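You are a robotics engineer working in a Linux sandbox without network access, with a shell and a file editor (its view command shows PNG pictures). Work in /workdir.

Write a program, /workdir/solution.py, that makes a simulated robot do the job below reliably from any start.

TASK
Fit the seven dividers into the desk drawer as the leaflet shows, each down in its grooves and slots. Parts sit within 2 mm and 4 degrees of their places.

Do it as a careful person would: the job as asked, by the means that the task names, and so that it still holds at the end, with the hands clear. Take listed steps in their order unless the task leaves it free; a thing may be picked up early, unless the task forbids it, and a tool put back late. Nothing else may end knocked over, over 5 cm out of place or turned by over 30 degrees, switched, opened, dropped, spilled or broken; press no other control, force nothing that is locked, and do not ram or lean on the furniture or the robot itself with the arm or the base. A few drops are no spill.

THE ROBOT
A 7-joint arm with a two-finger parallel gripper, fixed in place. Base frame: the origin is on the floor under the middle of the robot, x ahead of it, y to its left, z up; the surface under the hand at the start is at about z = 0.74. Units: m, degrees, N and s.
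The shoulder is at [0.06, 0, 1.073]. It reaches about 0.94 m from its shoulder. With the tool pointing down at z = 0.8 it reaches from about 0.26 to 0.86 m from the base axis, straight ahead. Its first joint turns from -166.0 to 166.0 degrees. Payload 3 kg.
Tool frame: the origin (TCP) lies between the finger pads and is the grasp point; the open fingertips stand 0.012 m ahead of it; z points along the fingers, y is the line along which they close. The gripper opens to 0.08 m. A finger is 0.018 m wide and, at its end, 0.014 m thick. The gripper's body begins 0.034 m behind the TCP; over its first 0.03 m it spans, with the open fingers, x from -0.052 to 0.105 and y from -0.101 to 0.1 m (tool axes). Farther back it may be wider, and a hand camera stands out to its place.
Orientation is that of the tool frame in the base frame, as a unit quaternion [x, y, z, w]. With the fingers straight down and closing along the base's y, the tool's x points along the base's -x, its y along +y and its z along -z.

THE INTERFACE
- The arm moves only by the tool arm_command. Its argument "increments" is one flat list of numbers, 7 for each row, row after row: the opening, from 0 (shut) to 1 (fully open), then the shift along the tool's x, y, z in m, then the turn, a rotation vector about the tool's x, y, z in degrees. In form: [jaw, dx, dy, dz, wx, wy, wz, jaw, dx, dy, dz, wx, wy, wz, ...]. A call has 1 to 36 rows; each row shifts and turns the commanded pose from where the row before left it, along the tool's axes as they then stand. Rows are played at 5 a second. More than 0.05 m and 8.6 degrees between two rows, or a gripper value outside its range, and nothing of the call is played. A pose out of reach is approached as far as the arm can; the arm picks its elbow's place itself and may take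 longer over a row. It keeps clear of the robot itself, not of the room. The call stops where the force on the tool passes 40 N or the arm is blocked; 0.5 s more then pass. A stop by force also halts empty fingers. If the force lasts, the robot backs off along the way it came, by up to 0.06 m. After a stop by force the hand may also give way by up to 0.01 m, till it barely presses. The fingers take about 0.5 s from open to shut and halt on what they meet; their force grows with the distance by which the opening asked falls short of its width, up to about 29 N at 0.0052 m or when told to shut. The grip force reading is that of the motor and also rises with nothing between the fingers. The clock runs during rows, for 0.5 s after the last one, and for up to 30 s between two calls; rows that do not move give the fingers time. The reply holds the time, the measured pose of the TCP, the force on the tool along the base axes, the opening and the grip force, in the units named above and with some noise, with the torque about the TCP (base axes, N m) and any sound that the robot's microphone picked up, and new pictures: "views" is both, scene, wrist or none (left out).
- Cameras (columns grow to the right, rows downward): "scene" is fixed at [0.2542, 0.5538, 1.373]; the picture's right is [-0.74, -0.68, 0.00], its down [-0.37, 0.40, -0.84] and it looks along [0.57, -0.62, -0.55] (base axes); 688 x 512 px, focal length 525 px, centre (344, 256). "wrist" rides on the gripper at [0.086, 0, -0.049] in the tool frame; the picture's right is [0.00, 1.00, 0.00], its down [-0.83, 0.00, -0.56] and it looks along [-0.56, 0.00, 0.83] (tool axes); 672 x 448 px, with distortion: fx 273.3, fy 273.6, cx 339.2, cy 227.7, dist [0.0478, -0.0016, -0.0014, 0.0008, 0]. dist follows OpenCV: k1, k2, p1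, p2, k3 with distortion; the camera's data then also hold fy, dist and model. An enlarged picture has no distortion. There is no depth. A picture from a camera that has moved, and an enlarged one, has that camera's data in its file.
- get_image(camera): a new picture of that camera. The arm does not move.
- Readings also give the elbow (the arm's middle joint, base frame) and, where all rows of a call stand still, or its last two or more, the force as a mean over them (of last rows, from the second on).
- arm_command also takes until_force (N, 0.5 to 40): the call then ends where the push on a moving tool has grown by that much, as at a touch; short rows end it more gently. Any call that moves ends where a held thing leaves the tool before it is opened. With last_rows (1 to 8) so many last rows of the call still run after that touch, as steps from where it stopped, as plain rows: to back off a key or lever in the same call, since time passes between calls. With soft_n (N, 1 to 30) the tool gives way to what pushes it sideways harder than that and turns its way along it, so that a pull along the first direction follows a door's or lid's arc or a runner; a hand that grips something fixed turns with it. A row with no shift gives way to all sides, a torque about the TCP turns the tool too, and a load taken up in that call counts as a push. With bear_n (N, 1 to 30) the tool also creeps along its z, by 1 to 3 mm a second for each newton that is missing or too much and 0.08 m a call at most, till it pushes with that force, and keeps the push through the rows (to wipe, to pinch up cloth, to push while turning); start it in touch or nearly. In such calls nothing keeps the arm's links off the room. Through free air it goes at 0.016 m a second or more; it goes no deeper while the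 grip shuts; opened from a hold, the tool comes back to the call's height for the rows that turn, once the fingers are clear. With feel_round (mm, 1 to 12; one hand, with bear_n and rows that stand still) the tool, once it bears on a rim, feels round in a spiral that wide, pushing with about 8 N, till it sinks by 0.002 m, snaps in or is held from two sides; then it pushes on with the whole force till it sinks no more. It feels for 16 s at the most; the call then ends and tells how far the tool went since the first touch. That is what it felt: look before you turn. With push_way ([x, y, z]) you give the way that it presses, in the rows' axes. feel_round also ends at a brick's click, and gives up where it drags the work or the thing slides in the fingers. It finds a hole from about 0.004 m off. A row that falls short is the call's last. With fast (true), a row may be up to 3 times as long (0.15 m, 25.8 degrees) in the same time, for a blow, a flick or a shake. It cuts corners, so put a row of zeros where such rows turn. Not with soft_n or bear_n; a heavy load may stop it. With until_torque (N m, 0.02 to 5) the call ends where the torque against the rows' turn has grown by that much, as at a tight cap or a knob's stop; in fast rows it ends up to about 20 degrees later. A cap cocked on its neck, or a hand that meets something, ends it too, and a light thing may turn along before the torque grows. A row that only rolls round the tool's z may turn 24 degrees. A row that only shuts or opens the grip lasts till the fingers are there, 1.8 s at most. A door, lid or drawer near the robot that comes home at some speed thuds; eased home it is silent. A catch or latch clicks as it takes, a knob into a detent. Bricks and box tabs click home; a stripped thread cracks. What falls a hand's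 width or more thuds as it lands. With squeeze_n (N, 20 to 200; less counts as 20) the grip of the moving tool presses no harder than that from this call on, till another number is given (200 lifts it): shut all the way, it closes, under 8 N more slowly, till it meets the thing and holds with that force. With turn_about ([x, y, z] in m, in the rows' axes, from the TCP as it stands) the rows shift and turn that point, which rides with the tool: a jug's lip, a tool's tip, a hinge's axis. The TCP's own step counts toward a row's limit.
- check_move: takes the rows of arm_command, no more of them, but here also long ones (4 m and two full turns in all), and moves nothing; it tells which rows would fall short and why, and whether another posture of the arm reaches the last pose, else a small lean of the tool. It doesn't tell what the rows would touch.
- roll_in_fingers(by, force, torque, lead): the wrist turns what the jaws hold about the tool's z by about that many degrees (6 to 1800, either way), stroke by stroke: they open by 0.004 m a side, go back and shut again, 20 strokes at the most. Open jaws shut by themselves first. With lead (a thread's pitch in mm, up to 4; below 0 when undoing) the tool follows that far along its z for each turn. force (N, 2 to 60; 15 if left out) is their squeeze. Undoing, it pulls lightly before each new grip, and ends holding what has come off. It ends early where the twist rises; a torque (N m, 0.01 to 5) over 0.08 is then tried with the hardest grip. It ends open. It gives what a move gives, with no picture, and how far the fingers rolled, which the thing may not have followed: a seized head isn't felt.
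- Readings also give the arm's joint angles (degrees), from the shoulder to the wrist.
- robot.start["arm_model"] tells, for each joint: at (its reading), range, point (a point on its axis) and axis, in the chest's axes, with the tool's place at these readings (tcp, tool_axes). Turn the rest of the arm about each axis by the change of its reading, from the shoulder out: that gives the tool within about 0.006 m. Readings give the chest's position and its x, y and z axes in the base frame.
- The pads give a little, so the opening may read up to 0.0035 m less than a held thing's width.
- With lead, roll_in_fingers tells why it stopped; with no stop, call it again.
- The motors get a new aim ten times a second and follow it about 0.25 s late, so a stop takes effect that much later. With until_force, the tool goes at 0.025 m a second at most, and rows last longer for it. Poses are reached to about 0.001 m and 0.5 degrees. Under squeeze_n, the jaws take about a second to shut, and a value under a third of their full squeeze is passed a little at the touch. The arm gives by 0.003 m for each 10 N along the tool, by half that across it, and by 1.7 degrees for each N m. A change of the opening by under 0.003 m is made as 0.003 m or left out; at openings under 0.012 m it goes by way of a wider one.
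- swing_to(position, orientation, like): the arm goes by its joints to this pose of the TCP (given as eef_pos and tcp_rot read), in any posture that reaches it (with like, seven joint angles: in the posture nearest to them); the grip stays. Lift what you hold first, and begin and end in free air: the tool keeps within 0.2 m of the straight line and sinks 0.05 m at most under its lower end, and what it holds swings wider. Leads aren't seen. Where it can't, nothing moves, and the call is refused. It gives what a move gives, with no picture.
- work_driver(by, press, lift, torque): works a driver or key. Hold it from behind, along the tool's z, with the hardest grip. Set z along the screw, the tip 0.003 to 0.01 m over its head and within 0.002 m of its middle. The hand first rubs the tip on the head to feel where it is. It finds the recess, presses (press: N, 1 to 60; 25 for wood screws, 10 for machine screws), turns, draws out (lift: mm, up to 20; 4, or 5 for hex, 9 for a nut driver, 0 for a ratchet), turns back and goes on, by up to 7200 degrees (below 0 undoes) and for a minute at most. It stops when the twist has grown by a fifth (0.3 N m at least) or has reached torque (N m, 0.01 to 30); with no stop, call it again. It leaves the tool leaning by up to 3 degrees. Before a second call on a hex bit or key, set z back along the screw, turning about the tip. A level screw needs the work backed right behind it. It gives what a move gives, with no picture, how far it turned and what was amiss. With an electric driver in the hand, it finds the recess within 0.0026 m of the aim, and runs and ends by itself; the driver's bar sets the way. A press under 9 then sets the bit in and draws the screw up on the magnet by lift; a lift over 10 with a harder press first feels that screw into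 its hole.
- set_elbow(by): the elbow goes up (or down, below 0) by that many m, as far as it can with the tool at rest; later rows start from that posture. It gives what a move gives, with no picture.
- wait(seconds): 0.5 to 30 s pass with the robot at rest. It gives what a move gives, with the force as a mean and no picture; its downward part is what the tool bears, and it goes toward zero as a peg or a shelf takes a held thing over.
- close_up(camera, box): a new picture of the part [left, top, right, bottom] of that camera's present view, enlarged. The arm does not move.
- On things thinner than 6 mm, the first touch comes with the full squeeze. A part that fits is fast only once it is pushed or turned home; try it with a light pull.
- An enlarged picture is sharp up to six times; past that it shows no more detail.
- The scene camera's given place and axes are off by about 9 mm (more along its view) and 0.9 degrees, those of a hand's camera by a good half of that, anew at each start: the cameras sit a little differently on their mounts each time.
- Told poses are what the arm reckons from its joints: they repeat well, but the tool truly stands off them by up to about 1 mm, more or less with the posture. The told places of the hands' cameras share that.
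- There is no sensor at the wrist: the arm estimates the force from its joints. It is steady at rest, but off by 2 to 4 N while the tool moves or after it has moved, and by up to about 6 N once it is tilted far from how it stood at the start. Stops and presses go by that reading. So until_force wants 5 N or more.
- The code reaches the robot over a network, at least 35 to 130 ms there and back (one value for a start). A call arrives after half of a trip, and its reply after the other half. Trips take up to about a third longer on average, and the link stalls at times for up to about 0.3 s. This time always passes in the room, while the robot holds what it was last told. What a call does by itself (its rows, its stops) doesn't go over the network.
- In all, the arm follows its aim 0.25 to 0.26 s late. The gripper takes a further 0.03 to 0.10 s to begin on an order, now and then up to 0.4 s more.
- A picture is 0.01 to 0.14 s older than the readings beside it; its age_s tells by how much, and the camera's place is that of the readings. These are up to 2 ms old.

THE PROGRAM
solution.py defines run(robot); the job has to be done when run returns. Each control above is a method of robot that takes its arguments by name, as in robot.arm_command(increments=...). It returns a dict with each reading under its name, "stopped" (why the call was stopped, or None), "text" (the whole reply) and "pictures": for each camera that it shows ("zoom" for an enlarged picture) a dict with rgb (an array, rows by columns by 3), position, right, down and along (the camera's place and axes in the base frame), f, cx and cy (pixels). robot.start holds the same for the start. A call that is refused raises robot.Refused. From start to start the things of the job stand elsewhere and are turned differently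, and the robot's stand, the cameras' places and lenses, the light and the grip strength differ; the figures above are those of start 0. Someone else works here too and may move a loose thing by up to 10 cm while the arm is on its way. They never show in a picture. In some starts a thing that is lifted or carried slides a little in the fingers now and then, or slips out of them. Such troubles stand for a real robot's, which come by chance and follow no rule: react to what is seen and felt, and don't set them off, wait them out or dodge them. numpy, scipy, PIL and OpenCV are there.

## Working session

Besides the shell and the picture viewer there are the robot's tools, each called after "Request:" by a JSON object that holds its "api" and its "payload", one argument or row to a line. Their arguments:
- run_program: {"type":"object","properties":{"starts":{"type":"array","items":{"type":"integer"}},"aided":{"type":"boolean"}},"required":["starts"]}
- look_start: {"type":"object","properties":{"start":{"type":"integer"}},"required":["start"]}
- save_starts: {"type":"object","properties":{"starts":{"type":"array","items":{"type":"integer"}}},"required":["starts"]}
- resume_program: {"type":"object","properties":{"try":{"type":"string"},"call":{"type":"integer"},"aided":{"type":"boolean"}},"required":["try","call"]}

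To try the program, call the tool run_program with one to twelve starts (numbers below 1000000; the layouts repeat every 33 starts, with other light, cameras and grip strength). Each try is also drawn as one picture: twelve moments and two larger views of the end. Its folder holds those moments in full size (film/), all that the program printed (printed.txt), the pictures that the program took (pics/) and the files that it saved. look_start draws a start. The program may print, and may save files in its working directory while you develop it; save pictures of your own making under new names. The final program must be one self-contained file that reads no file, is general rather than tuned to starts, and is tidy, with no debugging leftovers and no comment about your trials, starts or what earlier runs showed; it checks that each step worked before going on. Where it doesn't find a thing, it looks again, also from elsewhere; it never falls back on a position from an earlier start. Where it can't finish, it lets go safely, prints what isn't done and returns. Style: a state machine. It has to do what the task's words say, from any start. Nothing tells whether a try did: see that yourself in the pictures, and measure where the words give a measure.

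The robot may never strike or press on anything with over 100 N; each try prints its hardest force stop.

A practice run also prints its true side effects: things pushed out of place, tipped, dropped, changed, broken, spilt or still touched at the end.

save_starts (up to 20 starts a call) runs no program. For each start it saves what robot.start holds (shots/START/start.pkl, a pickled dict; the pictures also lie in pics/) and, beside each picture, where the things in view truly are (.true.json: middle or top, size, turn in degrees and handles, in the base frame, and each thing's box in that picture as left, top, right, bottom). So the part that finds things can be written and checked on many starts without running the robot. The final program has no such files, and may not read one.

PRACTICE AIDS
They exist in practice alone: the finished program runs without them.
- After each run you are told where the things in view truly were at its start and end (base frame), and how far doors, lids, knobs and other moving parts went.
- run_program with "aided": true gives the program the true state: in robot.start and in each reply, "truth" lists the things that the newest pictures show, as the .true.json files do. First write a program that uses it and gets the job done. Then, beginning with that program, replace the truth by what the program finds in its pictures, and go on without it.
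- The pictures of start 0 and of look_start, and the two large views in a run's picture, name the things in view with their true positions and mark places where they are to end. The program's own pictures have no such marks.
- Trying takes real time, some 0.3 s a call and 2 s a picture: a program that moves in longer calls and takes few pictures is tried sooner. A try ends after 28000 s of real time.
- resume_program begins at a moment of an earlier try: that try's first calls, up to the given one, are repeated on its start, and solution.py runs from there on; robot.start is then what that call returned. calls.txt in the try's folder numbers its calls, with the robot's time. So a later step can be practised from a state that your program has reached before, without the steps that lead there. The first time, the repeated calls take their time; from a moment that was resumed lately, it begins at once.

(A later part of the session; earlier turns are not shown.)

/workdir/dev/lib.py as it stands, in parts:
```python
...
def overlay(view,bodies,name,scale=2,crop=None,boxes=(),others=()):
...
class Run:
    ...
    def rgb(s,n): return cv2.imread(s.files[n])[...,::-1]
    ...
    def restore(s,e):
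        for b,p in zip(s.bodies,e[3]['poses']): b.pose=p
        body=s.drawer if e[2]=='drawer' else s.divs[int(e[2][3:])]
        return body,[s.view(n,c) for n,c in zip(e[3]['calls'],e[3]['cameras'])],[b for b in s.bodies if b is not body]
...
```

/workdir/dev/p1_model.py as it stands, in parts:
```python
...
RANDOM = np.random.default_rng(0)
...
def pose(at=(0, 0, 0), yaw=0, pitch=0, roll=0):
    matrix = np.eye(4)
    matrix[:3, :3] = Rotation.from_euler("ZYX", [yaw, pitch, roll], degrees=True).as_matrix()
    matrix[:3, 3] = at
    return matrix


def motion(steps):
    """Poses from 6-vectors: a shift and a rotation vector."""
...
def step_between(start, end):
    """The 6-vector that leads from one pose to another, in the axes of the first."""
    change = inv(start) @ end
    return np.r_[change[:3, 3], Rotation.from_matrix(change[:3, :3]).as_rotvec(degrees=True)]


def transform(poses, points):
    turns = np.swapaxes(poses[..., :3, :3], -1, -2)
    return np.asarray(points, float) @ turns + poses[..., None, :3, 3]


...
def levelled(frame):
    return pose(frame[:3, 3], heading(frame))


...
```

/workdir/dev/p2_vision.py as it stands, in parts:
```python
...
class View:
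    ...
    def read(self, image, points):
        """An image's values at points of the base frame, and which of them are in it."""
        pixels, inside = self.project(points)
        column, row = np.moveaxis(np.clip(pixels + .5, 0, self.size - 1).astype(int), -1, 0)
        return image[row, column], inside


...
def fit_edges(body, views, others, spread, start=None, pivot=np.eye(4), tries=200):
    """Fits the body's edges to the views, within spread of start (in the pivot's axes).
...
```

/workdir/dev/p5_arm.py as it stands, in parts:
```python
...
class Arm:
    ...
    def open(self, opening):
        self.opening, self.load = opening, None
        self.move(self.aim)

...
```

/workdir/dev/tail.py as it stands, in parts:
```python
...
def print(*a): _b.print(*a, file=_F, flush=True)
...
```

```bash
cd /workdir; ls -d runs/* | sed 's/_start.*//' | uniq -c | tr '\n' ' '; echo; ls runs/*/log.pkl | sed 's/_start.*//' | uniq -c | tr '\n' ' '; nproc; df -h . | tail -1; ls shots/300 shots/300/pics
```

```text
      1 runs/003       1 runs/004       1 runs/005       1 runs/006       6 runs/007       2 runs/008       2 runs/009       1 runs/010       6 runs/011       3 runs/012       1 runs/013       1 runs/014      10 runs/015       3 runs/016       3 runs/017       5 runs/018       6 runs/019       1 runs/020       1 runs/021       1 runs/022       4 runs/023       4 runs/024       1 runs/025       4 runs/026      12 runs/027       3 runs/028      12 runs/029       4 runs/030 
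      1 runs/003       1 runs/005       1 runs/006       3 runs/007       1 runs/010       6 runs/011       3 runs/012       1 runs/013       1 runs/014      10 runs/015       3 runs/016       3 runs/017       5 runs/018       6 runs/019       1 runs/020       1 runs/021       1 runs/022       4 runs/023       4 runs/024       4 runs/026      12 runs/027       3 runs/028       4 runs/030 2
/dev/vda        252G  5.6G   76G   7% /
shots/300:
pics
start.pkl

shots/300/pics:
000_scene.json
000_scene.png
000_scene.true.json
000_wrist.json
000_wrist.png
000_wrist.true.json
```

```bash
cd /workdir/dev; cat > t_cam.py <<'E'
from lib import *
def noise(rgb):
    g=rgb.astype(np.float32).mean(2); d=g-cv2.GaussianBlur(g,(0,0),1.5)
    return 1.48*np.median(np.abs(d))
seen=set()
for d in sorted(glob.glob('/workdir/runs/0[123]*/log.pkl'),reverse=True):
    name=d.split('/')[-2]; st=name.split('start')[1]
    if st in seen or int(name[:3])<15: continue
    R=Run(name)
    if R.mount is None: continue
    seen.add(st)
    im=R.rgb(R.fits[3][1]); g=im.mean(2)
    S={}
    for e in R.fits:
        k=('dr' if e[2]=='drawer' else {.5:'seat',6:'loc',.3:'hand'}.get(e[3]['spread'][0]))
        if k=='seat' and len(e[3]['calls'])==3: k='rev'
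        if k: S.setdefault(k,[]).append(e[3]['fit'][1])
    print('%-13s noise %.2f pct %s mount %s'%(name,noise(im),np.percentile(g,[1,50,95]).round(),step_between(R.told,R.mount)[:3].round()),' '.join('%s %.2f/%.2f'%(k,np.percentile(v,10),np.median(v)) for k,v in sorted(S.items())))
E
python3 t_cam.py
```

```text
030_start208  noise 2.39 pct [ 71. 149. 215.] mount [  1.   1. -13.] dr 0.68/0.74 hand 0.75/0.85 loc 0.78/0.85 rev 0.66/0.73 seat 0.66/0.69
030_start206  noise 0.89 pct [ 70. 145. 243.] mount [ 5.  1. -6.] dr 0.73/0.83 hand 0.46/0.77 loc 0.66/0.73 rev 0.73/0.81 seat 0.65/0.78
030_start205  noise 1.01 pct [ 80. 163. 252.] mount [-5.  2. -0.] dr 0.73/0.80 hand 0.67/0.75 loc 0.65/0.77 rev 0.72/0.75 seat 0.58/0.69
030_start202  noise 1.84 pct [ 61. 126. 177.] mount [-6.  3. 10.] dr 0.71/0.75 hand 0.64/0.67 loc 0.69/0.69 seat 0.54/0.56
028_start7    noise 1.14 pct [ 67. 138. 209.] mount [-5. -3.  9.] dr 0.74/0.82 hand 0.76/0.82 loc 0.70/0.75 seat 0.69/0.73
028_start20   noise 2.13 pct [ 69. 146. 216.] mount [ 2. -2.  6.] dr 0.72/0.81 hand 0.86/0.91 loc 0.81/0.90 seat 0.70/0.75
028_start0    noise 1.74 pct [ 66. 141. 222.] mount [ 6.  5. -0.] dr 0.72/0.83 hand 0.76/0.84 loc 0.72/0.77 seat 0.69/0.74
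027_start111  noise 2.59 pct [ 70. 156. 244.] mount [ 4.  1. -2.] dr 0.74/0.84 hand 0.73/0.79 loc 0.71/0.80 rev 0.76/0.80 seat 0.70/0.84
027_start110  noise 1.54 pct [ 85. 181. 254.] mount [-7. -4.  4.] dr 0.70/0.79 hand 0.64/0.69 loc 0.65/0.67 rev 0.72/0.76 seat 0.62/0.66
027_start109  noise 1.87 pct [ 65. 143. 212.] mount [-2. -0. -3.] dr 0.71/0.81 hand 0.85/0.91 loc 0.80/0.94 rev 0.77/0.79 seat 0.69/0.72
027_start108  noise 1.99 pct [ 63. 143. 209.] mount [-2.  1.  9.] dr 0.72/0.82 hand 0.83/0.89 loc 0.84/0.92 rev 0.76/0.79 seat 0.70/0.77
027_start107  noise 2.47 pct [ 56. 132. 194.] mount [-3. -3. 12.] dr 0.74/0.83 hand 0.78/0.84 loc 0.79/0.88 rev 0.77/0.79 seat 0.72/0.78
027_start106  noise 0.92 pct [ 55. 122. 193.] mount [4. 1. 1.] dr 0.73/0.82 hand 0.73/0.81 loc 0.71/0.78 rev 0.76/0.78 seat 0.68/0.75
027_start105  noise 1.24 pct [ 64. 132. 205.] mount [-4.  1. 10.] dr 0.62/0.73 hand 0.55/0.68 loc 0.63/0.73 rev 0.67/0.68 seat 0.64/0.67
027_start104  noise 2.30 pct [ 79. 177. 252.] mount [-3.  4.  3.] dr 0.74/0.86 hand 0.56/0.76 loc 0.76/0.90 rev 0.76/0.82 seat 0.75/0.83
027_start103  noise 1.20 pct [ 70. 150. 229.] mount [ -2.   3. -16.] dr 0.71/0.80 hand 0.77/0.83 loc 0.79/0.90 rev 0.75/0.78 seat 0.69/0.73
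027_start102  noise 1.63 pct [ 69. 147. 231.] mount [ 4. -4.  0.] dr 0.66/0.79 hand 0.69/0.78 loc 0.65/0.84 rev 0.71/0.74 seat 0.69/0.72
027_start101  noise 1.47 pct [ 58. 128. 197.] mount [-1.  0. -4.] dr 0.76/0.84 hand 0.83/0.90 loc 0.79/0.91 rev 0.75/0.84 seat 0.71/0.84
027_start100  noise 2.16 pct [ 75. 156. 248.] mount [ 2.  1. -7.] dr 0.72/0.79 hand 0.81/0.85 loc 0.76/0.79 rev 0.72/0.79 seat 0.73/0.87
026_start36   noise 0.92 pct [ 56. 115. 189.] mount [ 3. -3.  9.] dr 0.65/0.74 hand 0.61/0.71 loc 0.67/0.76 rev 0.70/0.77 seat 0.64/0.73
026_start32   noise 0.95 pct [ 61. 124. 205.] mount [ 5.  4. -3.] dr 0.65/0.78 hand 0.62/0.69 loc 0.59/0.75 rev 0.66/0.79 seat 0.66/0.73
026_start31   noise 1.58 pct [ 60. 132. 211.] mount [3. 7. 4.] dr 0.72/0.84 hand 0.71/0.82 loc 0.75/0.82 rev 0.79/0.88 seat 0.73/0.88
026_start28   noise 1.32 pct [ 73. 158. 247.] mount [-3. -1. -8.] dr 0.70/0.80 hand 0.66/0.73 loc 0.82/0.84 rev 0.76/0.83 seat 0.67/0.88
024_start30   noise 1.19 pct [ 69. 146. 215.] mount [ 5.  4. -8.] dr 0.71/0.84 hand 0.73/0.79 loc 0.78/0.81 rev 0.70/0.77 seat 0.69/0.75
024_start29   noise 2.52 pct [ 70. 145. 226.] mount [-1.  1. -2.] dr 0.71/0.82 hand 0.70/0.85 loc 0.73/0.81 rev 0.75/0.80 seat 0.75/0.77
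023_start27   noise 1.08 pct [ 67. 137. 218.] mount [-0. -1. -1.] dr 0.68/0.80 hand 0.70/0.84 loc 0.68/0.80 rev 0.64/0.72 seat 0.65/0.71
023_start26   noise 1.57 pct [ 67. 137. 219.] mount [ 4. -7.  2.] dr 0.68/0.79 hand 0.64/0.74 loc 0.56/0.59 rev 0.70/0.78 seat 0.67/0.73
023_start25   noise 2.54 pct [ 66. 142. 223.] mount [ 1. -0. -1.] dr 0.67/0.75 hand 0.68/0.82 loc 0.70/0.86 rev 0.67/0.78 seat 0.71/0.73
019_start24   noise 0.96 pct [ 67. 135. 207.] mount [-1. -2. -9.] dr 0.69/0.79 hand 0.76/0.86 loc 0.77/0.84 rev 0.66/0.81 seat 0.66/0.79
019_start23   noise 0.88 pct [ 57. 118. 176.] mount [-1.  4. -0.] dr 0.70/0.82 hand 0.74/0.89 loc 0.73/0.89 rev 0.76/0.84 seat 0.70/0.80
019_start22   noise 2.02 pct [ 49. 113. 180.] mount [ 9. -6. -1.] dr 0.72/0.84 hand 0.74/0.78 loc 0.65/0.69 rev 0.79/0.86 seat 0.66/0.77
019_start21   noise 1.41 pct [ 71. 146. 226.] mount [6. 3. 5.] dr 0.70/0.79 hand 0.66/0.77 loc 0.70/0.72 rev 0.72/0.78 seat 0.66/0.73
019_start19   noise 1.60 pct [ 65. 137. 210.] mount [ 3. -2. -2.] dr 0.70/0.79 hand 0.60/0.74 loc 0.68/0.84 rev 0.68/0.77 seat 0.69/0.88
018_start9    noise 2.17 pct [ 69. 134. 215.] mount [-1.  4.  1.] dr 0.69/0.77 hand 0.69/0.80 loc 0.68/0.84 seat 0.68/0.78
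018_start6    noise 1.05 pct [ 61. 127. 199.] mount [ 3.  2. -1.] dr 0.71/0.82 hand 0.76/0.87 loc 0.78/0.80 rev 0.73/0.79 seat 0.67/0.85
018_start16   noise 1.91 pct [ 76. 153. 243.] mount [ 2.  2. 10.] dr 0.72/0.81 hand 0.72/0.88 loc 0.83/0.85 rev 0.67/0.81 seat 0.67/0.89
018_start10   noise 0.93 pct [ 64. 134. 194.] mount [-2. -1. -7.] dr 0.75/0.85 hand 0.77/0.88 loc 0.64/0.91 seat 0.77/0.88
018_start1    noise 1.28 pct [ 63. 137. 217.] mount [ 2.  1. -7.] dr 0.75/0.86 hand 0.76/0.88 loc 0.85/0.89 rev 0.77/0.85 seat 0.72/0.83
017_start4    noise 2.16 pct [ 59. 129. 188.] mount [2. 4. 2.] dr 0.72/0.82 hand 0.75/0.90 loc 0.84/0.87 rev 0.79/0.86 seat 0.71/0.87
017_start11   noise 1.42 pct [ 69. 158. 235.] mount [-4.  1.  6.] dr 0.63/0.76 hand 0.51/0.67 loc 0.73/0.77 seat 0.69/0.74
015_start18   noise 1.14 pct [ 67. 149. 227.] mount [-1. -2.  1.] dr 0.76/0.82 hand 0.81/0.87 loc 0.82/0.92 seat 0.71/0.87
015_start17   noise 2.02 pct [ 71. 158. 241.] mount [0. 4. 5.] dr 0.69/0.80 hand 0.73/0.78 loc 0.70/0.87
015_start15   noise 1.69 pct [ 59. 137. 209.] mount [-6. -6. -0.] dr 0.82/0.86 hand 0.69/0.78 loc 0.68/0.69 seat 0.79/0.81
015_start14   noise 1.51 pct [ 65. 137. 220.] mount [-1.  7.  3.] dr 0.68/0.83 hand 0.85/0.89 loc 0.79/0.91 seat 0.90/0.90
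015_start13   noise 0.99 pct [ 84. 169. 255.] mount [3. 1. 5.] dr 0.81/0.86 hand 0.74/0.78 loc 0.83/0.92 seat 0.87/0.89
015_start12   noise 2.55 pct [ 61. 142. 217.] mount [-2.  0. -3.] dr 0.75/0.83 hand 0.80/0.85 loc 0.66/0.85 seat 0.80/0.89
```

```bash
cd /workdir/dev; cat > mk_bench.py <<'E'
from lib import *
out=[];seen=set()
for d in sorted(glob.glob('/workdir/runs/0[1-9]*/log.pkl'),reverse=True):
    name=d.split('/')[-2]; st=name.split('start')[1]
    if st in seen or int(name[:3])<17 or name[:3]=='028': continue
    R=Run(name)
    if R.mount is None or len(R.fits)<40: continue
    seen.add(st); got=set()
    for i,e in enumerate(R.fits):
        if e[2]=='drawer': continue
        k={.5:'seat',6:'loc',.3:'hand'}.get(e[3]['spread'][0])
        if k=='seat' and len(e[3]['calls'])==3: k='rev'
        if k and (k,e[2]) not in got or k=='hand' and e[3]['fit'][1]<.6:
            got.add((k,e[2])); out.append((name,i,k,e[2],e[3]['fit'][1]))
pickle.dump(out,open('bench.pkl','wb'))
print(len(out),len(seen))
for o in out:
    if o[4]<.6: print(o[0],o[1],o[2],o[3],'%.2f'%o[4],end=' | ')
E
python3 mk_bench.py; grep -B3 -A1 "pick.*let_go" ../runs/030_start206/trace.txt | cut -c1-200
```

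```text
1094 38
030_start208 113 hand div4 0.53 | 030_start208 153 hand div6 0.53 | 030_start206 44 hand div2 0.46 | 030_start206 51 hand div2 0.46 | 030_start206 68 hand div3 0.52 | 030_start206 85 hand div4 0.38 | 030_start206 105 hand div5 0.37 | 030_start206 128 hand div6 0.31 | 030_start206 135 hand div6 0.60 | 030_start205 121 seat div3 0.53 | 030_start205 151 hand div5 0.30 | 030_start205 171 loc div6 0.57 | 030_start202 135 seat div2 0.57 | 027_start110 112 hand div5 0.43 | 027_start110 114 hand div5 0.57 | 027_start105 82 hand div3 0.57 | 027_start105 122 hand div5 0.56 | 027_start105 124 hand div5 0.53 | 027_start105 127 hand div5 0.58 | 027_start105 130 hand div5 0.53 | 027_start105 133 hand div5 0.54 | 027_start105 136 hand div5 0.53 | 027_start105 139 hand div5 0.59 | 027_start105 142 hand div5 0.55 | 027_start105 145 hand div5 0.58 | 027_start105 148 hand div5 0.54 | 027_start105 153 loc div6 0.58 | 027_start104 63 hand div2 0.60 | 027_start104 80 hand div3 0.57 | 027_start104 122 hand div4 0.58 | 027_start104 131 hand div4 0.40 | 027_start104 133 hand div4 0.50 | 027_start104 145 hand div6 0.51 | 027_start104 165 hand div6 0.44 | 027_start104 169 hand div6 0.52 | 027_start101 92 hand div4 0.43 | 026_start36 98 hand div2 0.55 | 026_start36 122 hand div3 0.58 | 026_start36 169 hand div4 0.44 | 026_start36 171 hand div4 0.51 | 026_start32 64 hand div2 0.55 | 026_start32 151 loc div6 0.51 | 026_start32 164 hand div6 0.49 | 026_start32 179 hand div6 0.60 | 026_start32 209 hand div4 0.55 | 026_start32 211 hand div4 0.49 | 026_start31 191 hand div5 0.53 | 026_start28 125 hand div2 0.57 | 024_start30 119 hand div2 0.52 | 024_start29 14 hand div0 0.48 | 024_start29 124 hand div2 0.55 | 024_start29 186 hand div3 0.45 | 024_start29 222 hand div4 0.50 | 024_start29 258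 hand div5 0.55 | 023_start27 51 hand div1 0.00 | 023_start27 80 loc div2 0.56 | 023_start27 254 hand div6 0.38 | 023_start27 286 rev div3 0.59 | 023_start26 77 loc div2 0.56 | 023_start26 163 hand div3 0.60 | 023_start26 183 hand div3 0.54 | 023_start26 228 hand div2 0.59 | 023_start26 233 loc div4 0.59 | 023_start26 264 hand div4 0.51 | 023_start26 283 loc div5 0.59 | 023_start26 312 loc div6 0.55 | 023_start26 334 hand div6 0.57 | 023_start25 14 hand div0 0.26 | 023_start25 23 hand div0 0.46 | 023_start25 197 hand div4 0.49 | 023_start25 199 hand div4 0.44 | 023_start25 201 hand div4 0.49 | 019_start24 144 hand div4 0.50 | 019_start24 146 hand div4 0.47 | 019_start23 223 hand div6 0.53 | 019_start22 56 hand div1 0.27 | 019_start22 73 hand div2 0.51 | 019_start21 85 hand div2 0.56 | 019_start21 92 hand div2 0.24 | 019_start21 164 hand div4 0.55 | 019_start19 23 hand div0 0.51 | 019_start19 53 hand div1 0.23 | 019_start19 80 hand div2 0.60 | 019_start19 156 hand div4 0.43 | 019_start19 194 hand div4 0.37 | 019_start19 196 hand div4 0.43 | 019_start19 200 hand div4 0.58 | 019_start19 202 hand div4 0.56 | 019_start19 262 hand div5 0.52 | 018_start9 14 hand div0 0.51 | 018_start9 179 hand div4 0.56 | 018_start6 93 hand div2 0.52 | 018_start16 16 hand div0 0.38 | 018_start16 23 hand div0 0.59 | 018_start16 74 hand div2 0.60 | 018_start10 86 loc div2 0.53 | 017_start4 48 hand div1 0.39 | 017_start4 219 hand div5 0.42 | 017_start11 79 hand div2 0.51 | 017_start11 86 hand div2 0.49 | 017_start11 95 hand div2 0.31 | 017_start11 97 hand div2 0.47 | 017_start11 106 hand div2 0.58 | 017_start11 112 hand div3 0.57 | 017_start11 123 hand div3 0.52 | 017_start11 125 hand div3 0.45 | 017_start11 127 hand div3 0.35 | 017_start11 151 hand div4 0.56 | 017_start11 156 hand div4 0.58 | 017_start11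 159 hand div4 0.58 | 017_start11 162 hand div4 0.55 | 017_start11 186 hand div5 0.56 | locate[2] 59-60 > pick 
     fit 64 div2 [-0.01  0.68 -0.13 -0.   -0.02 -0.23] 0.46 255
     fit 64 div2 [ 1.54  0.46  8.92  0.    0.36 -0.3 ] 0.27 148
pick[2] 61-64 > let_go 
let_go[2] 65-66 > search 
--
locate[6] 173-174 > pick 
     fit 178 div6 [ 0.02  0.91 -0.07  0.   -0.03  0.02] 0.31 178
     fit 178 div6 [ 0.84  0.66 10.74  0.    0.05 -0.36] 0.21 112
pick[6] 175-178 > let_go 
let_go[6] 179-180 > search 
```

```bash
cd /workdir; grep -E "^(calib|align|enter|lift)" runs/030_start206/trace.txt | cut -c1-170; echo; for d in runs/027_* runs/030_* runs/026_*; do echo -n "$d: "; grep -E "^align" $d/trace.txt | sed 's/.*grasp \[//; s/\]//' | awk '{printf "%s ", $2}' | cut -c1-90; echo; done
```

```text
calibrate[None] 3-12 > choose [ 4.77  1.44 -5.95  0.16 -0.27 -0.01][555.61 541.58 754.65   0.     0.    44.9 ]
align[0] 22-27 > enter ends y [0.12 0.13] x -0.27 z [66.11 66.47] grasp [ -0.09   1.13 -13.96  -0.01  -0.32  -0.13]
enter[0] 28-29 > seat ends y [0.25 0.27] x -0.23 z [54.24 54.78] grasp [ -0.06   1.13 -13.95  -0.01  -0.35  -0.13]
align[1] 46-49 > enter ends y [ 0.14 -0.21] x 0.30 z [66.33 66.17] grasp [ -0.18   1.14 -14.18  -0.     0.09  -0.15]
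enter[1] 50-51 > seat ends y [0.4  0.05] x 0.48 z [55.38 55.33] grasp [ -0.17   1.14 -14.21  -0.01   0.09  -0.14]
lift[2] 83-85 > carry w 4.0 tool [-48.7  -0.9  16.1   0.   -1.6   0.3]
align[2] 88-91 > enter ends y [0.25 0.22] x 0.33 z [66.14 66.42] grasp [ 49.1    0.88 -15.45   0.03   0.29  -0.2 ]
enter[2] 92-93 > seat ends y [-0.05 -0.2 ] x 0.83 z [54.43 55.36] grasp [ 49.21   0.91 -15.09   0.04   0.1   -0.18]
align[3] 110-113 > enter ends y [ 0.02 -0.12] x 0.18 z [65.57 66.49] grasp [ 53.5    0.88 -14.68   0.02   0.16  -0.21]
enter[3] 114-115 > seat ends y [-0.06 -0.2 ] x 0.32 z [54.97 55.95] grasp [ 53.43   0.89 -14.52   0.02   0.13  -0.21]
align[4] 132-137 > enter ends y [-0.45  0.37] x 0.34 z [65.93 66.13] grasp [ 22.6    0.99 -14.83  -0.     0.37  -0.18]
enter[4] 138-139 > seat ends y [-0.43  0.52] x 0.48 z [55.04 55.57] grasp [ 22.67   1.01 -14.69   0.     0.26  -0.16]
align[5] 156-163 > enter ends y [-0.19 -0.15] x -0.11 z [66.14 65.65] grasp [ 22.67   0.98 -14.6    0.01   0.43  -0.18]
enter[5] 164-165 > seat ends y [-0.23 -0.22] x 0.10 z [55.11 54.79] grasp [ 22.62   1.   -14.47   0.01   0.38  -0.2 ]
lift[6] 197-199 > carry w 4.0 tool [-35.2  -0.9  15.2   0.   -0.6   0.2]
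align[6] 202-205 > enter ends y [-0.02  0.01] x -0.15 z [66.22 66.51] grasp [ 34.73   0.91 -15.06   0.02   0.5   -0.21]
enter[6] 206-207 > seat ends y [-0.01 -0.08] x -0.25 z [54.65 54.71] grasp [ 34.48   0.91 -15.     0.02   0.61  -0.24]

runs/027_start100: 0.82 0.81 0.76 0.8 0.93 0.81 0.8 0.76 

runs/027_start101: 0.17 0.19 0.01 -0.05 0.07 0.07 0.09 

runs/027_start102: -0.7 -0.7 -0.89 -0.94 -0.82 -0.8 -0.77 

runs/027_start103: -0.08 -0.09 -0.1 -0.02 -0.03 -0.05 -0.06 

runs/027_start104: 1.09 1.07 0.56 1. 1.09 0.95 0.96 

runs/027_start105: -0.57 -0.57 -0.48 -0.48 -0.39 -0.48 -0.64 

runs/027_start106: 0.54 0.53 0.33 0.35 0.43 0.5 0.45 

runs/027_start107: 0.65 0.66 0.65 0.6 0.61 0.63 0.55 

runs/027_start108: 0.64 0.64 0.6 0.58 0.64 0.62 0.6 

runs/027_start109: -0.41 -0.39 -0.35 -0.35 -0.4 -0.39 -0.39 

runs/027_start110: -0.36 -0.36 -0.36 -0.36 -0.23 -0.24 -0.36 

runs/027_start111: 0.16 0.15 0.09 0.1 0.13 0.12 0.18 

runs/030_start202: -0.32 -0.32 -0.39 -0.34 -0.36 -0.37 -0.35 

runs/030_start205: 1.05 1.06 0.82 0.8 0.82 0.8 0.83 0.8 0.77 

runs/030_start206: 1.13 1.14 0.88 0.88 0.99 0.98 0.91 

runs/030_start208: 0.66 0.66 0.59 0.57 0.67 0.66 0.57 

runs/026_start28: 0.22 0.23 0.04 -0.9 -0.03 -0.14 0.1 0.08 -0.11 

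runs/026_start31: 0.41 0.46 0.56 0.46 0.19 0.55 0.53 

runs/026_start32: 0.01 0.04 -0.24 -0.07 0.03 0.03 0.07 

runs/026_start36: 0.69 0.72 0.99 0.44 0.79 0.6 0.65 
```

```bash
cd /workdir/dev; cat > t_a.py <<'E'
from lib import *
R=Run('030_start202')
ims=[]
for n in (73,75):
    e=[e for e in R.fits if e[1]==n and e[2]=='div2'][0]
    print(n,e[3]['fit'][1:3],step_between(e[3]['start'],e[3]['fit'][0]))
    body,views,others=R.restore(e); body.pose=e[3]['fit'][0]
    v=views[0]; crop=(280,0,420,400)
    ims+=[overlay(v,[],None,scale=2,crop=crop),overlay(v,[body],None,scale=2,crop=crop,others=others)]
cv2.imwrite('o.png',np.hstack(ims)[...,::-1])
E
python3 t_a.py
```

```text
73 (np.float64(0.6421955931993972), np.float64(453.94130384688526)) [ 0.06  0.1  -0.15 -0.   -0.    0.05]
75 (np.float64(0.6639270287281028), np.float64(473.7663017612946)) [ 0.51 -0.51  0.97  0.01 -0.65 -0.34]
```

View /workdir/dev/o.png

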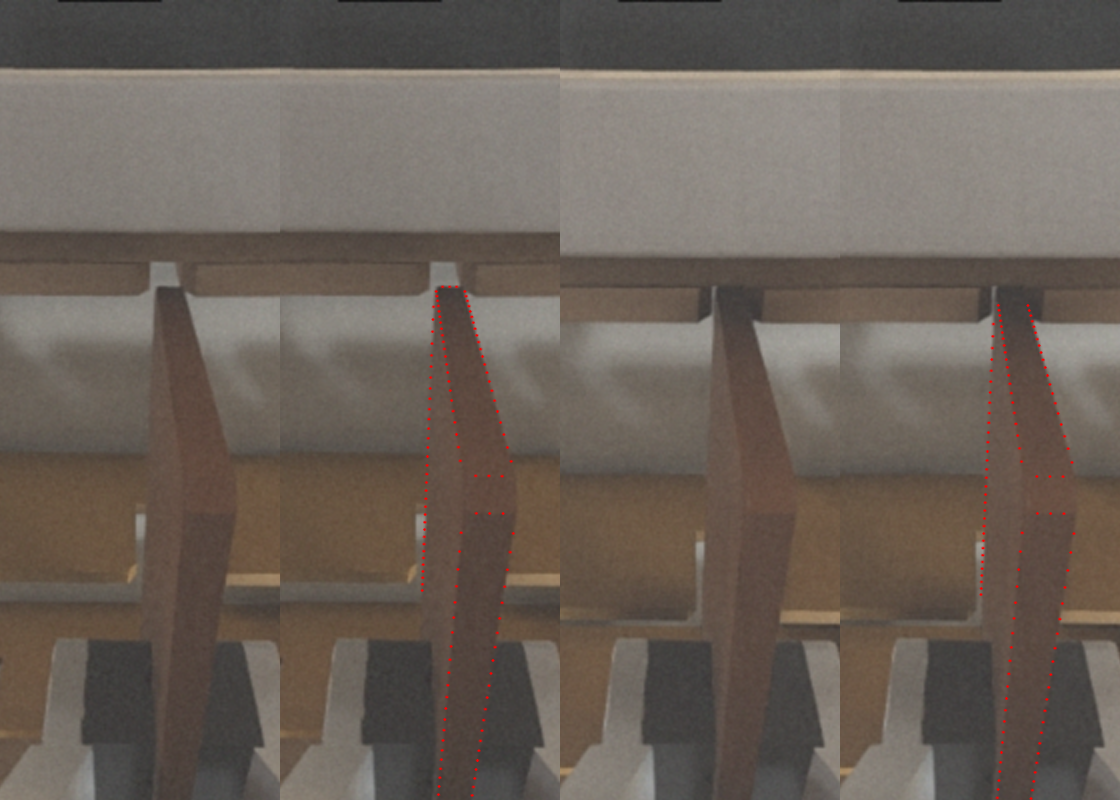

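```bash
cd /workdir/dev; cat > t_a.py <<'E'
from lib import *
for name in ('030_start202','030_start208','030_start206','027_start105','027_start111'):
    R=Run(name); im=R.rgb(R.fits[3][1]).astype(np.float32)
    sm=cv2.GaussianBlur(im,(0,0),2.5); d=im-sm; g=sm.mean(2)
    flat=cv2.dilate(np.abs(cv2.Laplacian(g,-1))+np.hypot(*np.gradient(g))/4,np.ones((7,7)))<.5
    out=[]
    for lo,hi in ((40,90),(90,140),(140,190),(190,245)):
        m=flat&(g>lo)&(g<hi)
        if m.sum()>300:
            C=np.cov(d[m].T); out.append('%d: sd %s corr %.2f lag %.2f'%(lo,np.sqrt(np.diag(C)).round(1),C[0,1]/np.sqrt(C[0,0]*C[1,1]),(d[:,1:,1]*d[:,:-1,1])[m[:,1:]].mean()/C[1,1]))
    print(name,'min',np.percentile(g,.05).round(),' | '.join(out))
E
python3 t_a.py; cat t_tone.py | head -40
```

```text
030_start202 min 58.0 40: sd [1.8 1.8 1.8] corr 0.80 lag 0.38 | 90: sd [1.9 1.8 1.8] corr 0.80 lag 0.38 | 140: sd [1.8 1.8 1.8] corr 0.79 lag 0.39 | 190: sd [1.8 1.8 1.8] corr 0.80 lag 0.35
030_start208 min 66.0 40: sd [2.3 2.3 2.3] corr 0.81 lag 0.36 | 90: sd [2.3 2.3 2.3] corr 0.80 lag 0.37 | 140: sd [2.3 2.3 2.3] corr 0.80 lag 0.37 | 190: sd [2.3 2.3 2.3] corr 0.80 lag 0.38
030_start206 min 66.0 40: sd [0.9 0.8 0.8] corr 0.79 lag 0.50 | 90: sd [0.8 0.8 0.8] corr 0.77 lag 0.50 | 140: sd [0.9 0.9 0.9] corr 0.81 lag 0.54 | 190: sd [0.8 0.8 0.8] corr 0.74 lag 0.52
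027_start105 min 57.0 40: sd [1.3 1.2 1.2] corr 0.79 lag 0.42 | 90: sd [1.3 1.2 1.2] corr 0.79 lag 0.43 | 140: sd [1.2 1.2 1.2] corr 0.78 lag 0.42 | 190: sd [1.1 1.1 1.1] corr 0.75 lag 0.35
027_start111 min 65.0 40: sd [2.5 2.4 2.4] corr 0.79 lag 0.33 | 90: sd [2.5 2.5 2.5] corr 0.80 lag 0.38 | 140: sd [2.6 2.6 2.5] corr 0.81 lag 0.38 | 190: sd [2.4 2.5 2.5] corr 0.79 lag 0.37
__name__='x'
exec(open('/workdir/dev/t_like.py').read())
def patch(R,n,xy):
    x,y=(np.array(xy)*1.5).astype(int); return R.rgb(n)[y-3:y+4,x-3:x+4].reshape(-1,3).mean(0)
for name,pts in (('015_start11',[(0,'long flat',(380,60)),(0,'long flat',(200,135)),(0,'long shade',(240,175)),(0,'wall shade',(330,140)),(0,'wall top',(330,50)),(1,'cross flat',(180,85)),(1,'cross flat',(260,140)),(2,'cross flat',(400,30)),(2,'short flat',(200,140))]),('015_start14',[(0,'long flat',(140,130)),(0,'long flat',(370,95)),(1,'cross flat',(230,15)),(1,'cross up',(380,20))])):
    R=Run(name); F=[e for e in R.log if e[0]=='fallen']; P=palette_of(R)
    for k in ('long','cross','wall','short'):
        S=np.concatenate(P.samples[k]); 
        for q in ((0,.1),(.45,.55),(.9,1)):
            lo,hi=np.quantile(S[:,0],q); m=np.median(S[(S[:,0]>=lo)&(S[:,0]<=hi)],0)
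            g=m[0]-(m[1]-m[2])/3; rgb=np.exp([g+m[1],g,g-m[2]])-10
            l=np.log(rgb/(280-rgb))
            print(name,k,q,m,rgb.round(),-np.diff(l))
    for i,lab,xy in pts:
        rgb=patch(R,F[i][3][2],xy); l=np.log(rgb+10); l2=np.log(rgb/(280-rgb))
        print('   ',lab,np.r_[l.mean(),-np.diff(l)],rgb.round(),-np.diff(l2))
```

```bash
cd /workdir/dev; cat > t_bench.py <<'E'
import os; os.environ['OMP_NUM_THREADS']='1'; os.environ['OPENBLAS_NUM_THREADS']='1'
from lib import *
cv2.setNumThreads(1)
B=pickle.load(open('bench.pkl','rb'))
NAMES=['030_start202','030_start205','030_start206','030_start208','027_start105','027_start110','027_start111','023_start26','026_start32','017_start11','023_start27','027_start109']
def tone(rgb,k,gain):
    t=(rgb/255)**.7
    m=t.mean(2,keepdims=True)
    if gain: 
        lo,hi=np.percentile(m,(2,98)); g=gain/(hi-lo)
    else: g=1
    return cv2.GaussianBlur((g*(m+k*(t-m))).astype(np.float32),(0,0),.6)
def job(var):
    k,gain=var; res={}
    for name in NAMES:
        R=Run(name); got=set()
        for nm,i,kind,div,s in B:
            if nm!=name or (kind,div) in got or div in('div1','div5'): continue
            got.add((kind,div)); e=R.fits[i]; body,views,others=R.restore(e)
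            for v in views: v.tone=tone(v.rgb,k,gain)
            sp=e[3]['spread']; st=e[3]['start']
            if kind=='hand':
                piv=inv(st)@e[3]['tool']; sp=(.3,1,.3,.03,3,.2)
                f=fit_edges(body,views,others,sp,st,piv); n=fit_edges(body,views,others,sp,st@pose((0,9,0)),piv)
            elif kind=='loc':
                f=fit_edges(body,views,others,sp,st); n=fit_edges(body,views,others,sp,st@pose((0,22,0)))
            else:
                f=fit_edges(body,views,others,sp,st); n=fit_edges(body,views,others,sp,st@pose((0,0,-22)))
            res.setdefault(kind,[]).append((f.support,n.support,*step_between(st,f.pose),name,div))
    return var,res
if __name__=='__main__':
    from multiprocessing import Pool
    V=eval(sys.argv[1])
    for var,res in Pool(2).imap(job,V):
        print(var)
        for kind,r in sorted(res.items()):
            a=np.array([x[:8] for x in r]); w=min(r); 
            print('  %-4s pos min %.2f p10 %.2f med %.2f | null med %.2f p90 %.2f max %.2f | rms %s maxz %.2f worst %s'%(kind,a[:,0].min(),np.percentile(a[:,0],10),np.median(a[:,0]),np.median(a[:,1]),np.percentile(a[:,1],90),a[:,1].max(),np.sqrt((a[:,2:]**2).mean(0)).round(2),np.abs(a[:,4]).max(),w[-2:]),flush=True)
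E
time python3 t_bench.py "[(1,0),(2,0),(3,0),(4,0),(1,.55),(3,.55)]"
```

```text
(1, 0)
  hand pos min 0.52 p10 0.61 med 0.71 | null med 0.17 p90 0.27 max 0.33 | rms [0.31 0.6  0.86 0.01 0.67 0.17] maxz 5.75 worst ('017_start11', 'div2')
  loc  pos min 0.51 p10 0.59 med 0.77 | null med 0.12 p90 0.20 max 0.36 | rms [0.96 1.76 0.56 0.27 0.05 0.06] maxz 1.66 worst ('026_start32', 'div6')
  rev  pos min 0.59 p10 0.67 med 0.76 | null med 0.49 p90 0.56 max 0.63 | rms [0.51 0.31 0.27 0.22 0.07 0.09] maxz 0.60 worst ('023_start27', 'div3')
  seat pos min 0.53 p10 0.64 med 0.71 | null med 0.42 p90 0.49 max 0.52 | rms [0.33 0.29 0.19 0.25 0.11 0.1 ] maxz 0.48 worst ('030_start205', 'div3')
(2, 0)
  hand pos min 0.64 p10 0.69 med 0.75 | null med 0.17 p90 0.29 max 0.40 | rms [0.32 0.6  0.83 0.01 0.64 0.18] maxz 5.75 worst ('023_start26', 'div6')
  loc  pos min 0.56 p10 0.68 med 0.81 | null med 0.14 p90 0.22 max 0.38 | rms [0.96 1.75 0.55 0.21 0.05 0.06] maxz 1.65 worst ('023_start26', 'div2')
  rev  pos min 0.67 p10 0.70 med 0.79 | null med 0.50 p90 0.56 max 0.65 | rms [0.46 0.31 0.28 0.23 0.07 0.09] maxz 0.54 worst ('027_start110', 'div4')
  seat pos min 0.54 p10 0.66 med 0.73 | null med 0.44 p90 0.49 max 0.55 | rms [0.36 0.29 0.2  0.25 0.11 0.1 ] maxz 0.48 worst ('030_start205', 'div3')
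(3, 0)
  hand pos min 0.66 p10 0.72 med 0.77 | null med 0.22 p90 0.30 max 0.42 | rms [0.52 0.61 1.53 0.01 0.98 0.18] maxz 11.27 worst ('023_start26', 'div6')
  loc  pos min 0.55 p10 0.67 med 0.80 | null med 0.15 p90 0.28 max 0.38 | rms [0.96 1.75 0.55 0.23 0.05 0.06] maxz 1.62 worst ('023_start26', 'div2')
  rev  pos min 0.61 p10 0.69 med 0.80 | null med 0.51 p90 0.58 max 0.66 | rms [0.39 0.31 0.3  0.24 0.08 0.1 ] maxz 0.62 worst ('023_start27', 'div3')
  seat pos min 0.56 p10 0.68 med 0.75 | null med 0.44 p90 0.51 max 0.57 | rms [0.39 0.32 0.21 0.36 0.11 0.1 ] maxz 0.50 worst ('030_start205', 'div3')
(4, 0)
  hand pos min 0.68 p10 0.72 med 0.78 | null med 0.22 p90 0.35 max 0.44 | rms [0.52 0.61 1.52 0.01 0.97 0.18] maxz 11.21 worst ('023_start26', 'div6')
  loc  pos min 0.55 p10 0.67 med 0.79 | null med 0.19 p90 0.32 max 0.39 | rms [0.82 1.75 0.52 0.22 0.05 0.05] maxz 1.62 worst ('023_start26', 'div2')
  rev  pos min 0.62 p10 0.69 med 0.80 | null med 0.52 p90 0.61 max 0.66 | rms [0.42 0.32 0.33 0.25 0.08 0.1 ] maxz 0.71 worst ('023_start27', 'div3')
  seat pos min 0.54 p10 0.68 med 0.77 | null med 0.46 p90 0.55 max 0.61 | rms [0.4  0.32 0.21 0.33 0.12 0.11] maxz 0.52 worst ('030_start205', 'div3')
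(1, 0.55)
  hand pos min 0.54 p10 0.65 med 0.74 | null med 0.22 p90 0.30 max 0.43 | rms [0.31 0.6  0.86 0.01 0.67 0.17] maxz 5.76 worst ('017_start11', 'div2')
  loc  pos min 0.57 p10 0.66 med 0.81 | null med 0.15 p90 0.27 max 0.38 | rms [0.96 1.76 0.56 0.27 0.05 0.06] maxz 1.67 worst ('023_start27', 'div2')
  rev  pos min 0.65 p10 0.66 med 0.77 | null med 0.50 p90 0.56 max 0.63 | rms [0.46 0.31 0.27 0.22 0.08 0.09] maxz 0.60 worst ('023_start27', 'div3')
  seat pos min 0.54 p10 0.65 med 0.72 | null med 0.43 p90 0.48 max 0.53 | rms [0.34 0.3  0.2  0.24 0.11 0.1 ] maxz 0.48 worst ('030_start205', 'div3')
(3, 0.55)
  hand pos min 0.67 p10 0.73 med 0.80 | null med 0.27 p90 0.36 max 0.44 | rms [0.52 0.61 1.53 0.01 0.99 0.17] maxz 11.20 worst ('023_start26', 'div6')
  loc  pos min 0.56 p10 0.69 med 0.81 | null med 0.20 p90 0.34 max 0.39 | rms [0.96 1.75 0.55 0.21 0.05 0.06] maxz 1.65 worst ('023_start26', 'div2')
  rev  pos min 0.68 p10 0.71 med 0.81 | null med 0.51 p90 0.58 max 0.64 | rms [0.39 0.31 0.3  0.24 0.08 0.1 ] maxz 0.61 worst ('027_start110', 'div4')
  seat pos min 0.56 p10 0.68 med 0.75 | null med 0.46 p90 0.52 max 0.58 | rms [0.39 0.31 0.21 0.35 0.11 0.1 ] maxz 0.50 worst ('030_start205', 'div3')
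real	2m21.456s
user	4m36.206s
sys	0m2.027s
```

```bash
cd /workdir/dev; cat > t_a.py <<'E'
from lib import *
for d in sorted(glob.glob('/workdir/runs/027*')+glob.glob('/workdir/runs/030*')):
    name=d.split('/')[-1]; R=Run(name)
    S=[(e[3]['tool'],inv(e[3]['cameras'][0])@e[3]['fit'][0]) for e in R.fits[1:] if e[2]=='drawer' and e[3]['fit'][1]>.6 and e[3]['fit'][3][:3].max()<.15]
    H=np.array([(inv(e[3]['fit'][0])@e[3]['tool'])[1,3] for e in R.fits if e[2]!='drawer' and e[3]['spread'][0]==.3 and e[3]['fit'][1]>.65])
    y=np.median(H); F=levelled(S[0][0]@R.mount@S[0][1])
    def spread(m):
        P=np.array([step_between(F,t@m@s)[:2] for t,s in S]); return np.sqrt(((P-np.median(P,0))**2).sum(1).mean())
    ks=np.arange(-2,2.01,.1); best=ks[np.argmin([spread(pose((0,k,0))@R.mount) for k in ks])]
    print(name,'n',len(S),'fold %.2f best %.1f'%(y,best),'spread %.2f -> %.2f'%(spread(R.mount),spread(pose((0,y,0))@R.mount)))
E
python3 t_a.py
```

```text
027_start100 n 50 fold -0.79 best -0.1 spread 0.21 -> 0.52
027_start101 n 46 fold -0.15 best 0.1 spread 0.23 -> 0.26
027_start102 n 45 fold 0.73 best 0.0 spread 0.24 -> 0.55
027_start103 n 46 fold 0.10 best 0.0 spread 0.29 -> 0.30
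027_start104 n 66 fold -1.04 best 0.2 spread 0.66 -> 0.95
027_start105 n 54 fold 0.56 best -0.3 spread 0.55 -> 0.78
027_start106 n 58 fold -0.47 best -0.1 spread 0.25 -> 0.36
027_start107 n 51 fold -0.59 best -0.1 spread 0.40 -> 0.50
027_start108 n 49 fold -0.64 best 0.0 spread 0.24 -> 0.48
027_start109 n 55 fold 0.40 best 0.1 spread 0.26 -> 0.33
027_start110 n 49 fold 0.24 best 0.1 spread 0.40 -> 0.41
027_start111 n 48 fold -0.13 best 0.0 spread 0.31 -> 0.31
030_start202 n 99 fold 0.28 best -0.2 spread 0.41 -> 0.51
030_start205 n 65 fold -1.01 best 0.1 spread 0.45 -> 0.81
030_start206 n 49 fold -1.05 best 0.1 spread 0.21 -> 0.79
030_start208 n 54 fold -0.64 best -0.1 spread 0.44 -> 0.63
```

```bash
cd /workdir/dev; cat > t_enter.py <<'E'
from t_bench import *
import re
def job(name):
    R=Run(name); T=open(R.dir+'/trace.txt').read(); out=[]
    for m in re.finditer(r'enter\[(\d)\] (\d+)-(\d+) > (\w+)',T):
        a,b=int(m[2]),int(m[3]); E=[e for e in R.fits if a<=e[1]<=b and e[2]!='drawer']
        if not E: continue
        e=E[0]; body,views,others=R.restore(e); st=e[3]['start']; piv=inv(st)@e[3]['tool']; row=[]
        stops=sum(bool(R.calls[n][4].get('stopped')) for n in range(a,e[1]))
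        for k in (1,2):
            for v in views: v.tone=tone(v.rgb,k,0)
            for p in (1,.2):
                t=fit_edges(body,views,others,(.3*p,.3*p,.3*p,.03,3,.2*p),st,piv); s=fit_edges(body,views,others,(4,.3*p,12,.03,5,.2*p),st,piv)
                f=s if s.score>1.4*t.score else t
                h=body.kind.half; c=[(-h,0,-25),(h,0,-25)]
                row+=[np.abs((transform(f.pose,c)-transform(st,c))[:,2]).max(),f.support]
        out.append((name,m[1],m[4],stops,row))
    return out
if __name__=='__main__':
    from multiprocessing import Pool
    names=[d.split('/')[-1] for p in ('030','027','026','024','023') for d in sorted(glob.glob('/workdir/runs/%s*'%p))]
    O=sum(Pool(2).map(job,names,1),[])
    A=np.array([o[4] for o in O]); print(len(A)); print('median',np.median(A,0),'\np95',np.percentile(A,95,axis=0),'\nmin',A.min(0))
    for o in O:
        if max(o[4][::2])>1.5 or o[2]!='seat': print(*o[:4],np.array(o[4]))
E
time python3 t_enter.py
```

```text
195
median [0.25 0.8  0.04 0.79 0.24 0.83 0.04 0.82] 
p95 [1.46 0.92 0.24 0.92 1.47 0.94 0.25 0.93] 
min [0.02 0.54 0.   0.52 0.01 0.63 0.   0.62]
030_start202 2 align 0 [2.24 0.67 0.06 0.62 2.39 0.7  0.02 0.67]
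030_start202 2 regrip 0 [3.15 0.64 0.04 0.59 3.25 0.69 0.02 0.65]
030_start202 2 align 0 [2.25 0.65 0.09 0.62 2.19 0.69 0.01 0.65]
030_start202 2 regrip 0 [2.08 0.63 0.08 0.61 0.07 0.64 0.06 0.64]
030_start205 3 align 0 [2.58 0.76 0.08 0.7  2.83 0.78 0.09 0.73]
030_start205 3 regrip 0 [3.14 0.73 0.24 0.69 3.37 0.75 0.24 0.71]
027_start100 2 align 0 [1.5  0.81 2.43 0.81 1.56 0.83 0.57 0.82]
027_start100 3 seat 0 [1.91 0.87 0.06 0.84 1.95 0.88 0.06 0.85]
026_start28 2 align 0 [0.29 0.63 0.03 0.63 0.21 0.65 0.05 0.64]
023_start25 2 align 0 [1.39 0.85 0.04 0.83 1.52 0.88 0.04 0.86]
023_start25 2 seat 0 [1.56 0.84 0.17 0.83 1.64 0.87 0.17 0.86]
023_start25 3 seat 0 [1.64 0.75 0.16 0.74 1.71 0.78 0.18 0.77]
real	0m35.277s
user	1m6.345s
sys	0m0.564s
```

```bash
cd /workdir/dev; cat > t_enter2.py <<'E'
from t_bench import *
import re
CASES=[(0,0,0,0,2.5,0),(0,0,0,0,-2.5,0),(0,0,0,0,-5,0),(0,0,6,0,0,0),(0,0,-6,0,0,0)]
def job(name):
    R=Run(name); T=open(R.dir+'/trace.txt').read(); out=[]
    for m in list(re.finditer(r'enter\[(\d)\] (\d+)-(\d+) > seat',T))[::2]:
        a,b=int(m[2]),int(m[3]); e=[e for e in R.fits if a<=e[1]<=b and e[2]!='drawer'][0]
        body,views,others=R.restore(e); true=e[3]['start']; row=[]
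        for v in views: v.tone=tone(v.rgb,2,0)
        for case in CASES:
            about=e[3]['tool']@pose((RANDOM.normal()*2,0,4+RANDOM.normal()*2))
            st=about@motion(case)@inv(about)@true; piv=inv(st)@e[3]['tool']; p=.2
            t=fit_edges(body,views,others,(.3*p,.3*p,.3*p,.03,3,.2*p),st,piv); s=fit_edges(body,views,others,(4,.3*p,12,.03,5,.2*p),st,piv)
            f=s if s.score>1.4*t.score else t
            h=body.kind.half; c=[(-h,0,-25),(h,0,-25)]
            ch=np.abs((transform(f.pose,c)-transform(st,c))[:,2]).max()
            row.append((ch if f.support>.5 else 99, np.abs((transform(true,c)-transform(st,c))[:,2]).max()))
        out.append(row)
    return out
if __name__=='__main__':
    from multiprocessing import Pool
    names=[d.split('/')[-1] for p in ('030','027') for d in sorted(glob.glob('/workdir/runs/%s*'%p))]
    A=np.array(sum(Pool(2).map(job,names,1),[])); print(A.shape)
    for i,c in enumerate(CASES): print(c,'true',np.percentile(A[:,i,1],[0,50]),'seen',np.percentile(A[:,i,0],[0,5,25,50]),'missed',(A[:,i,0]<2.5).sum(),'unseen',(A[:,i,0]>90).sum())
E
time python3 t_enter2.py
```

```text
(62, 5, 2)
(0, 0, 0, 0, 2.5, 0) true [4.27 6.68] seen [3.98 4.37 4.7  6.79] missed 0 unseen 0
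(0, 0, 0, 0, -2.5, 0) true [4.21 6.7 ] seen [4.28 4.59 4.8  6.9 ] missed 0 unseen 0
(0, 0, 0, 0, -5, 0) true [ 8.52 13.42] seen [ 8.74  9.03  9.46 13.66] missed 0 unseen 0
(0, 0, 6, 0, 0, 0) true [6. 6.] seen [1.24 1.6  5.94 6.06] missed 7 unseen 1
(0, 0, -6, 0, 0, 0) true [6. 6.] seen [3.03 5.81 6.05 6.16] missed 0 unseen 2
real	0m14.868s
user	0m26.964s
sys	0m0.261s
```

```bash
cd /workdir/dev; cat > t_seat.py <<'E'
from t_bench import *
def job(name):
    R=Run(name); out=[]
    for nm,i,kind,div,s in B:
        if nm!=name or kind not in('seat','rev'): continue
        e=R.fits[i]; body,views,others=R.restore(e); sp=e[3]['spread']; st=e[3]['start']
        for v in views: v.tone=tone(v.rgb,2,0)
        F=[fit_edges(body,views,others,sp,st@pose(o)) for o in ((0,0,0),(0,0,25),(0,0,50),(0,22,0))]
        out.append((kind,name,div,[f.support for f in F],[f.score for f in F]))
    return out
if __name__=='__main__':
    from multiprocessing import Pool
    names=sorted({b[0] for b in B})
    O=sum(Pool(2).map(job,names,1),[])
    for kind in('seat','rev'):
        o=[x for x in O if x[0]==kind]; A=np.array([x[3] for x in o])
        print(kind,len(A),'min',A.min(0),'med',np.median(A,0),'max',A.max(0)); m=A[:,0]-A[:,1:3].max(1)
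        print('  margin',np.percentile(m,[0,1,5,50]),[o[i][1:3] for i in np.argsort(m)[:4]])
E
time python3 t_seat.py
```

```text
seat 256 min [0.54 0.28 0.21 0.01] med [0.79 0.37 0.35 0.11] max [0.98 0.48 0.49 0.26]
  margin [0.18 0.24 0.28 0.39] [('030_start205', 'div3'), ('030_start202', 'div2'), ('019_start21', 'div4'), ('030_start208', 'div4')]
rev 238 min [0.61 0.27 0.14 0.07] med [0.82 0.38 0.4  0.23] max [0.95 0.57 0.5  0.38]
  margin [0.19 0.22 0.26 0.37] [('030_start208', 'div4'), ('023_start27', 'div3'), ('023_start25', 'div4'), ('018_start16', 'div2')]
real	2m46.208s
user	5m19.482s
sys	0m2.136s
```

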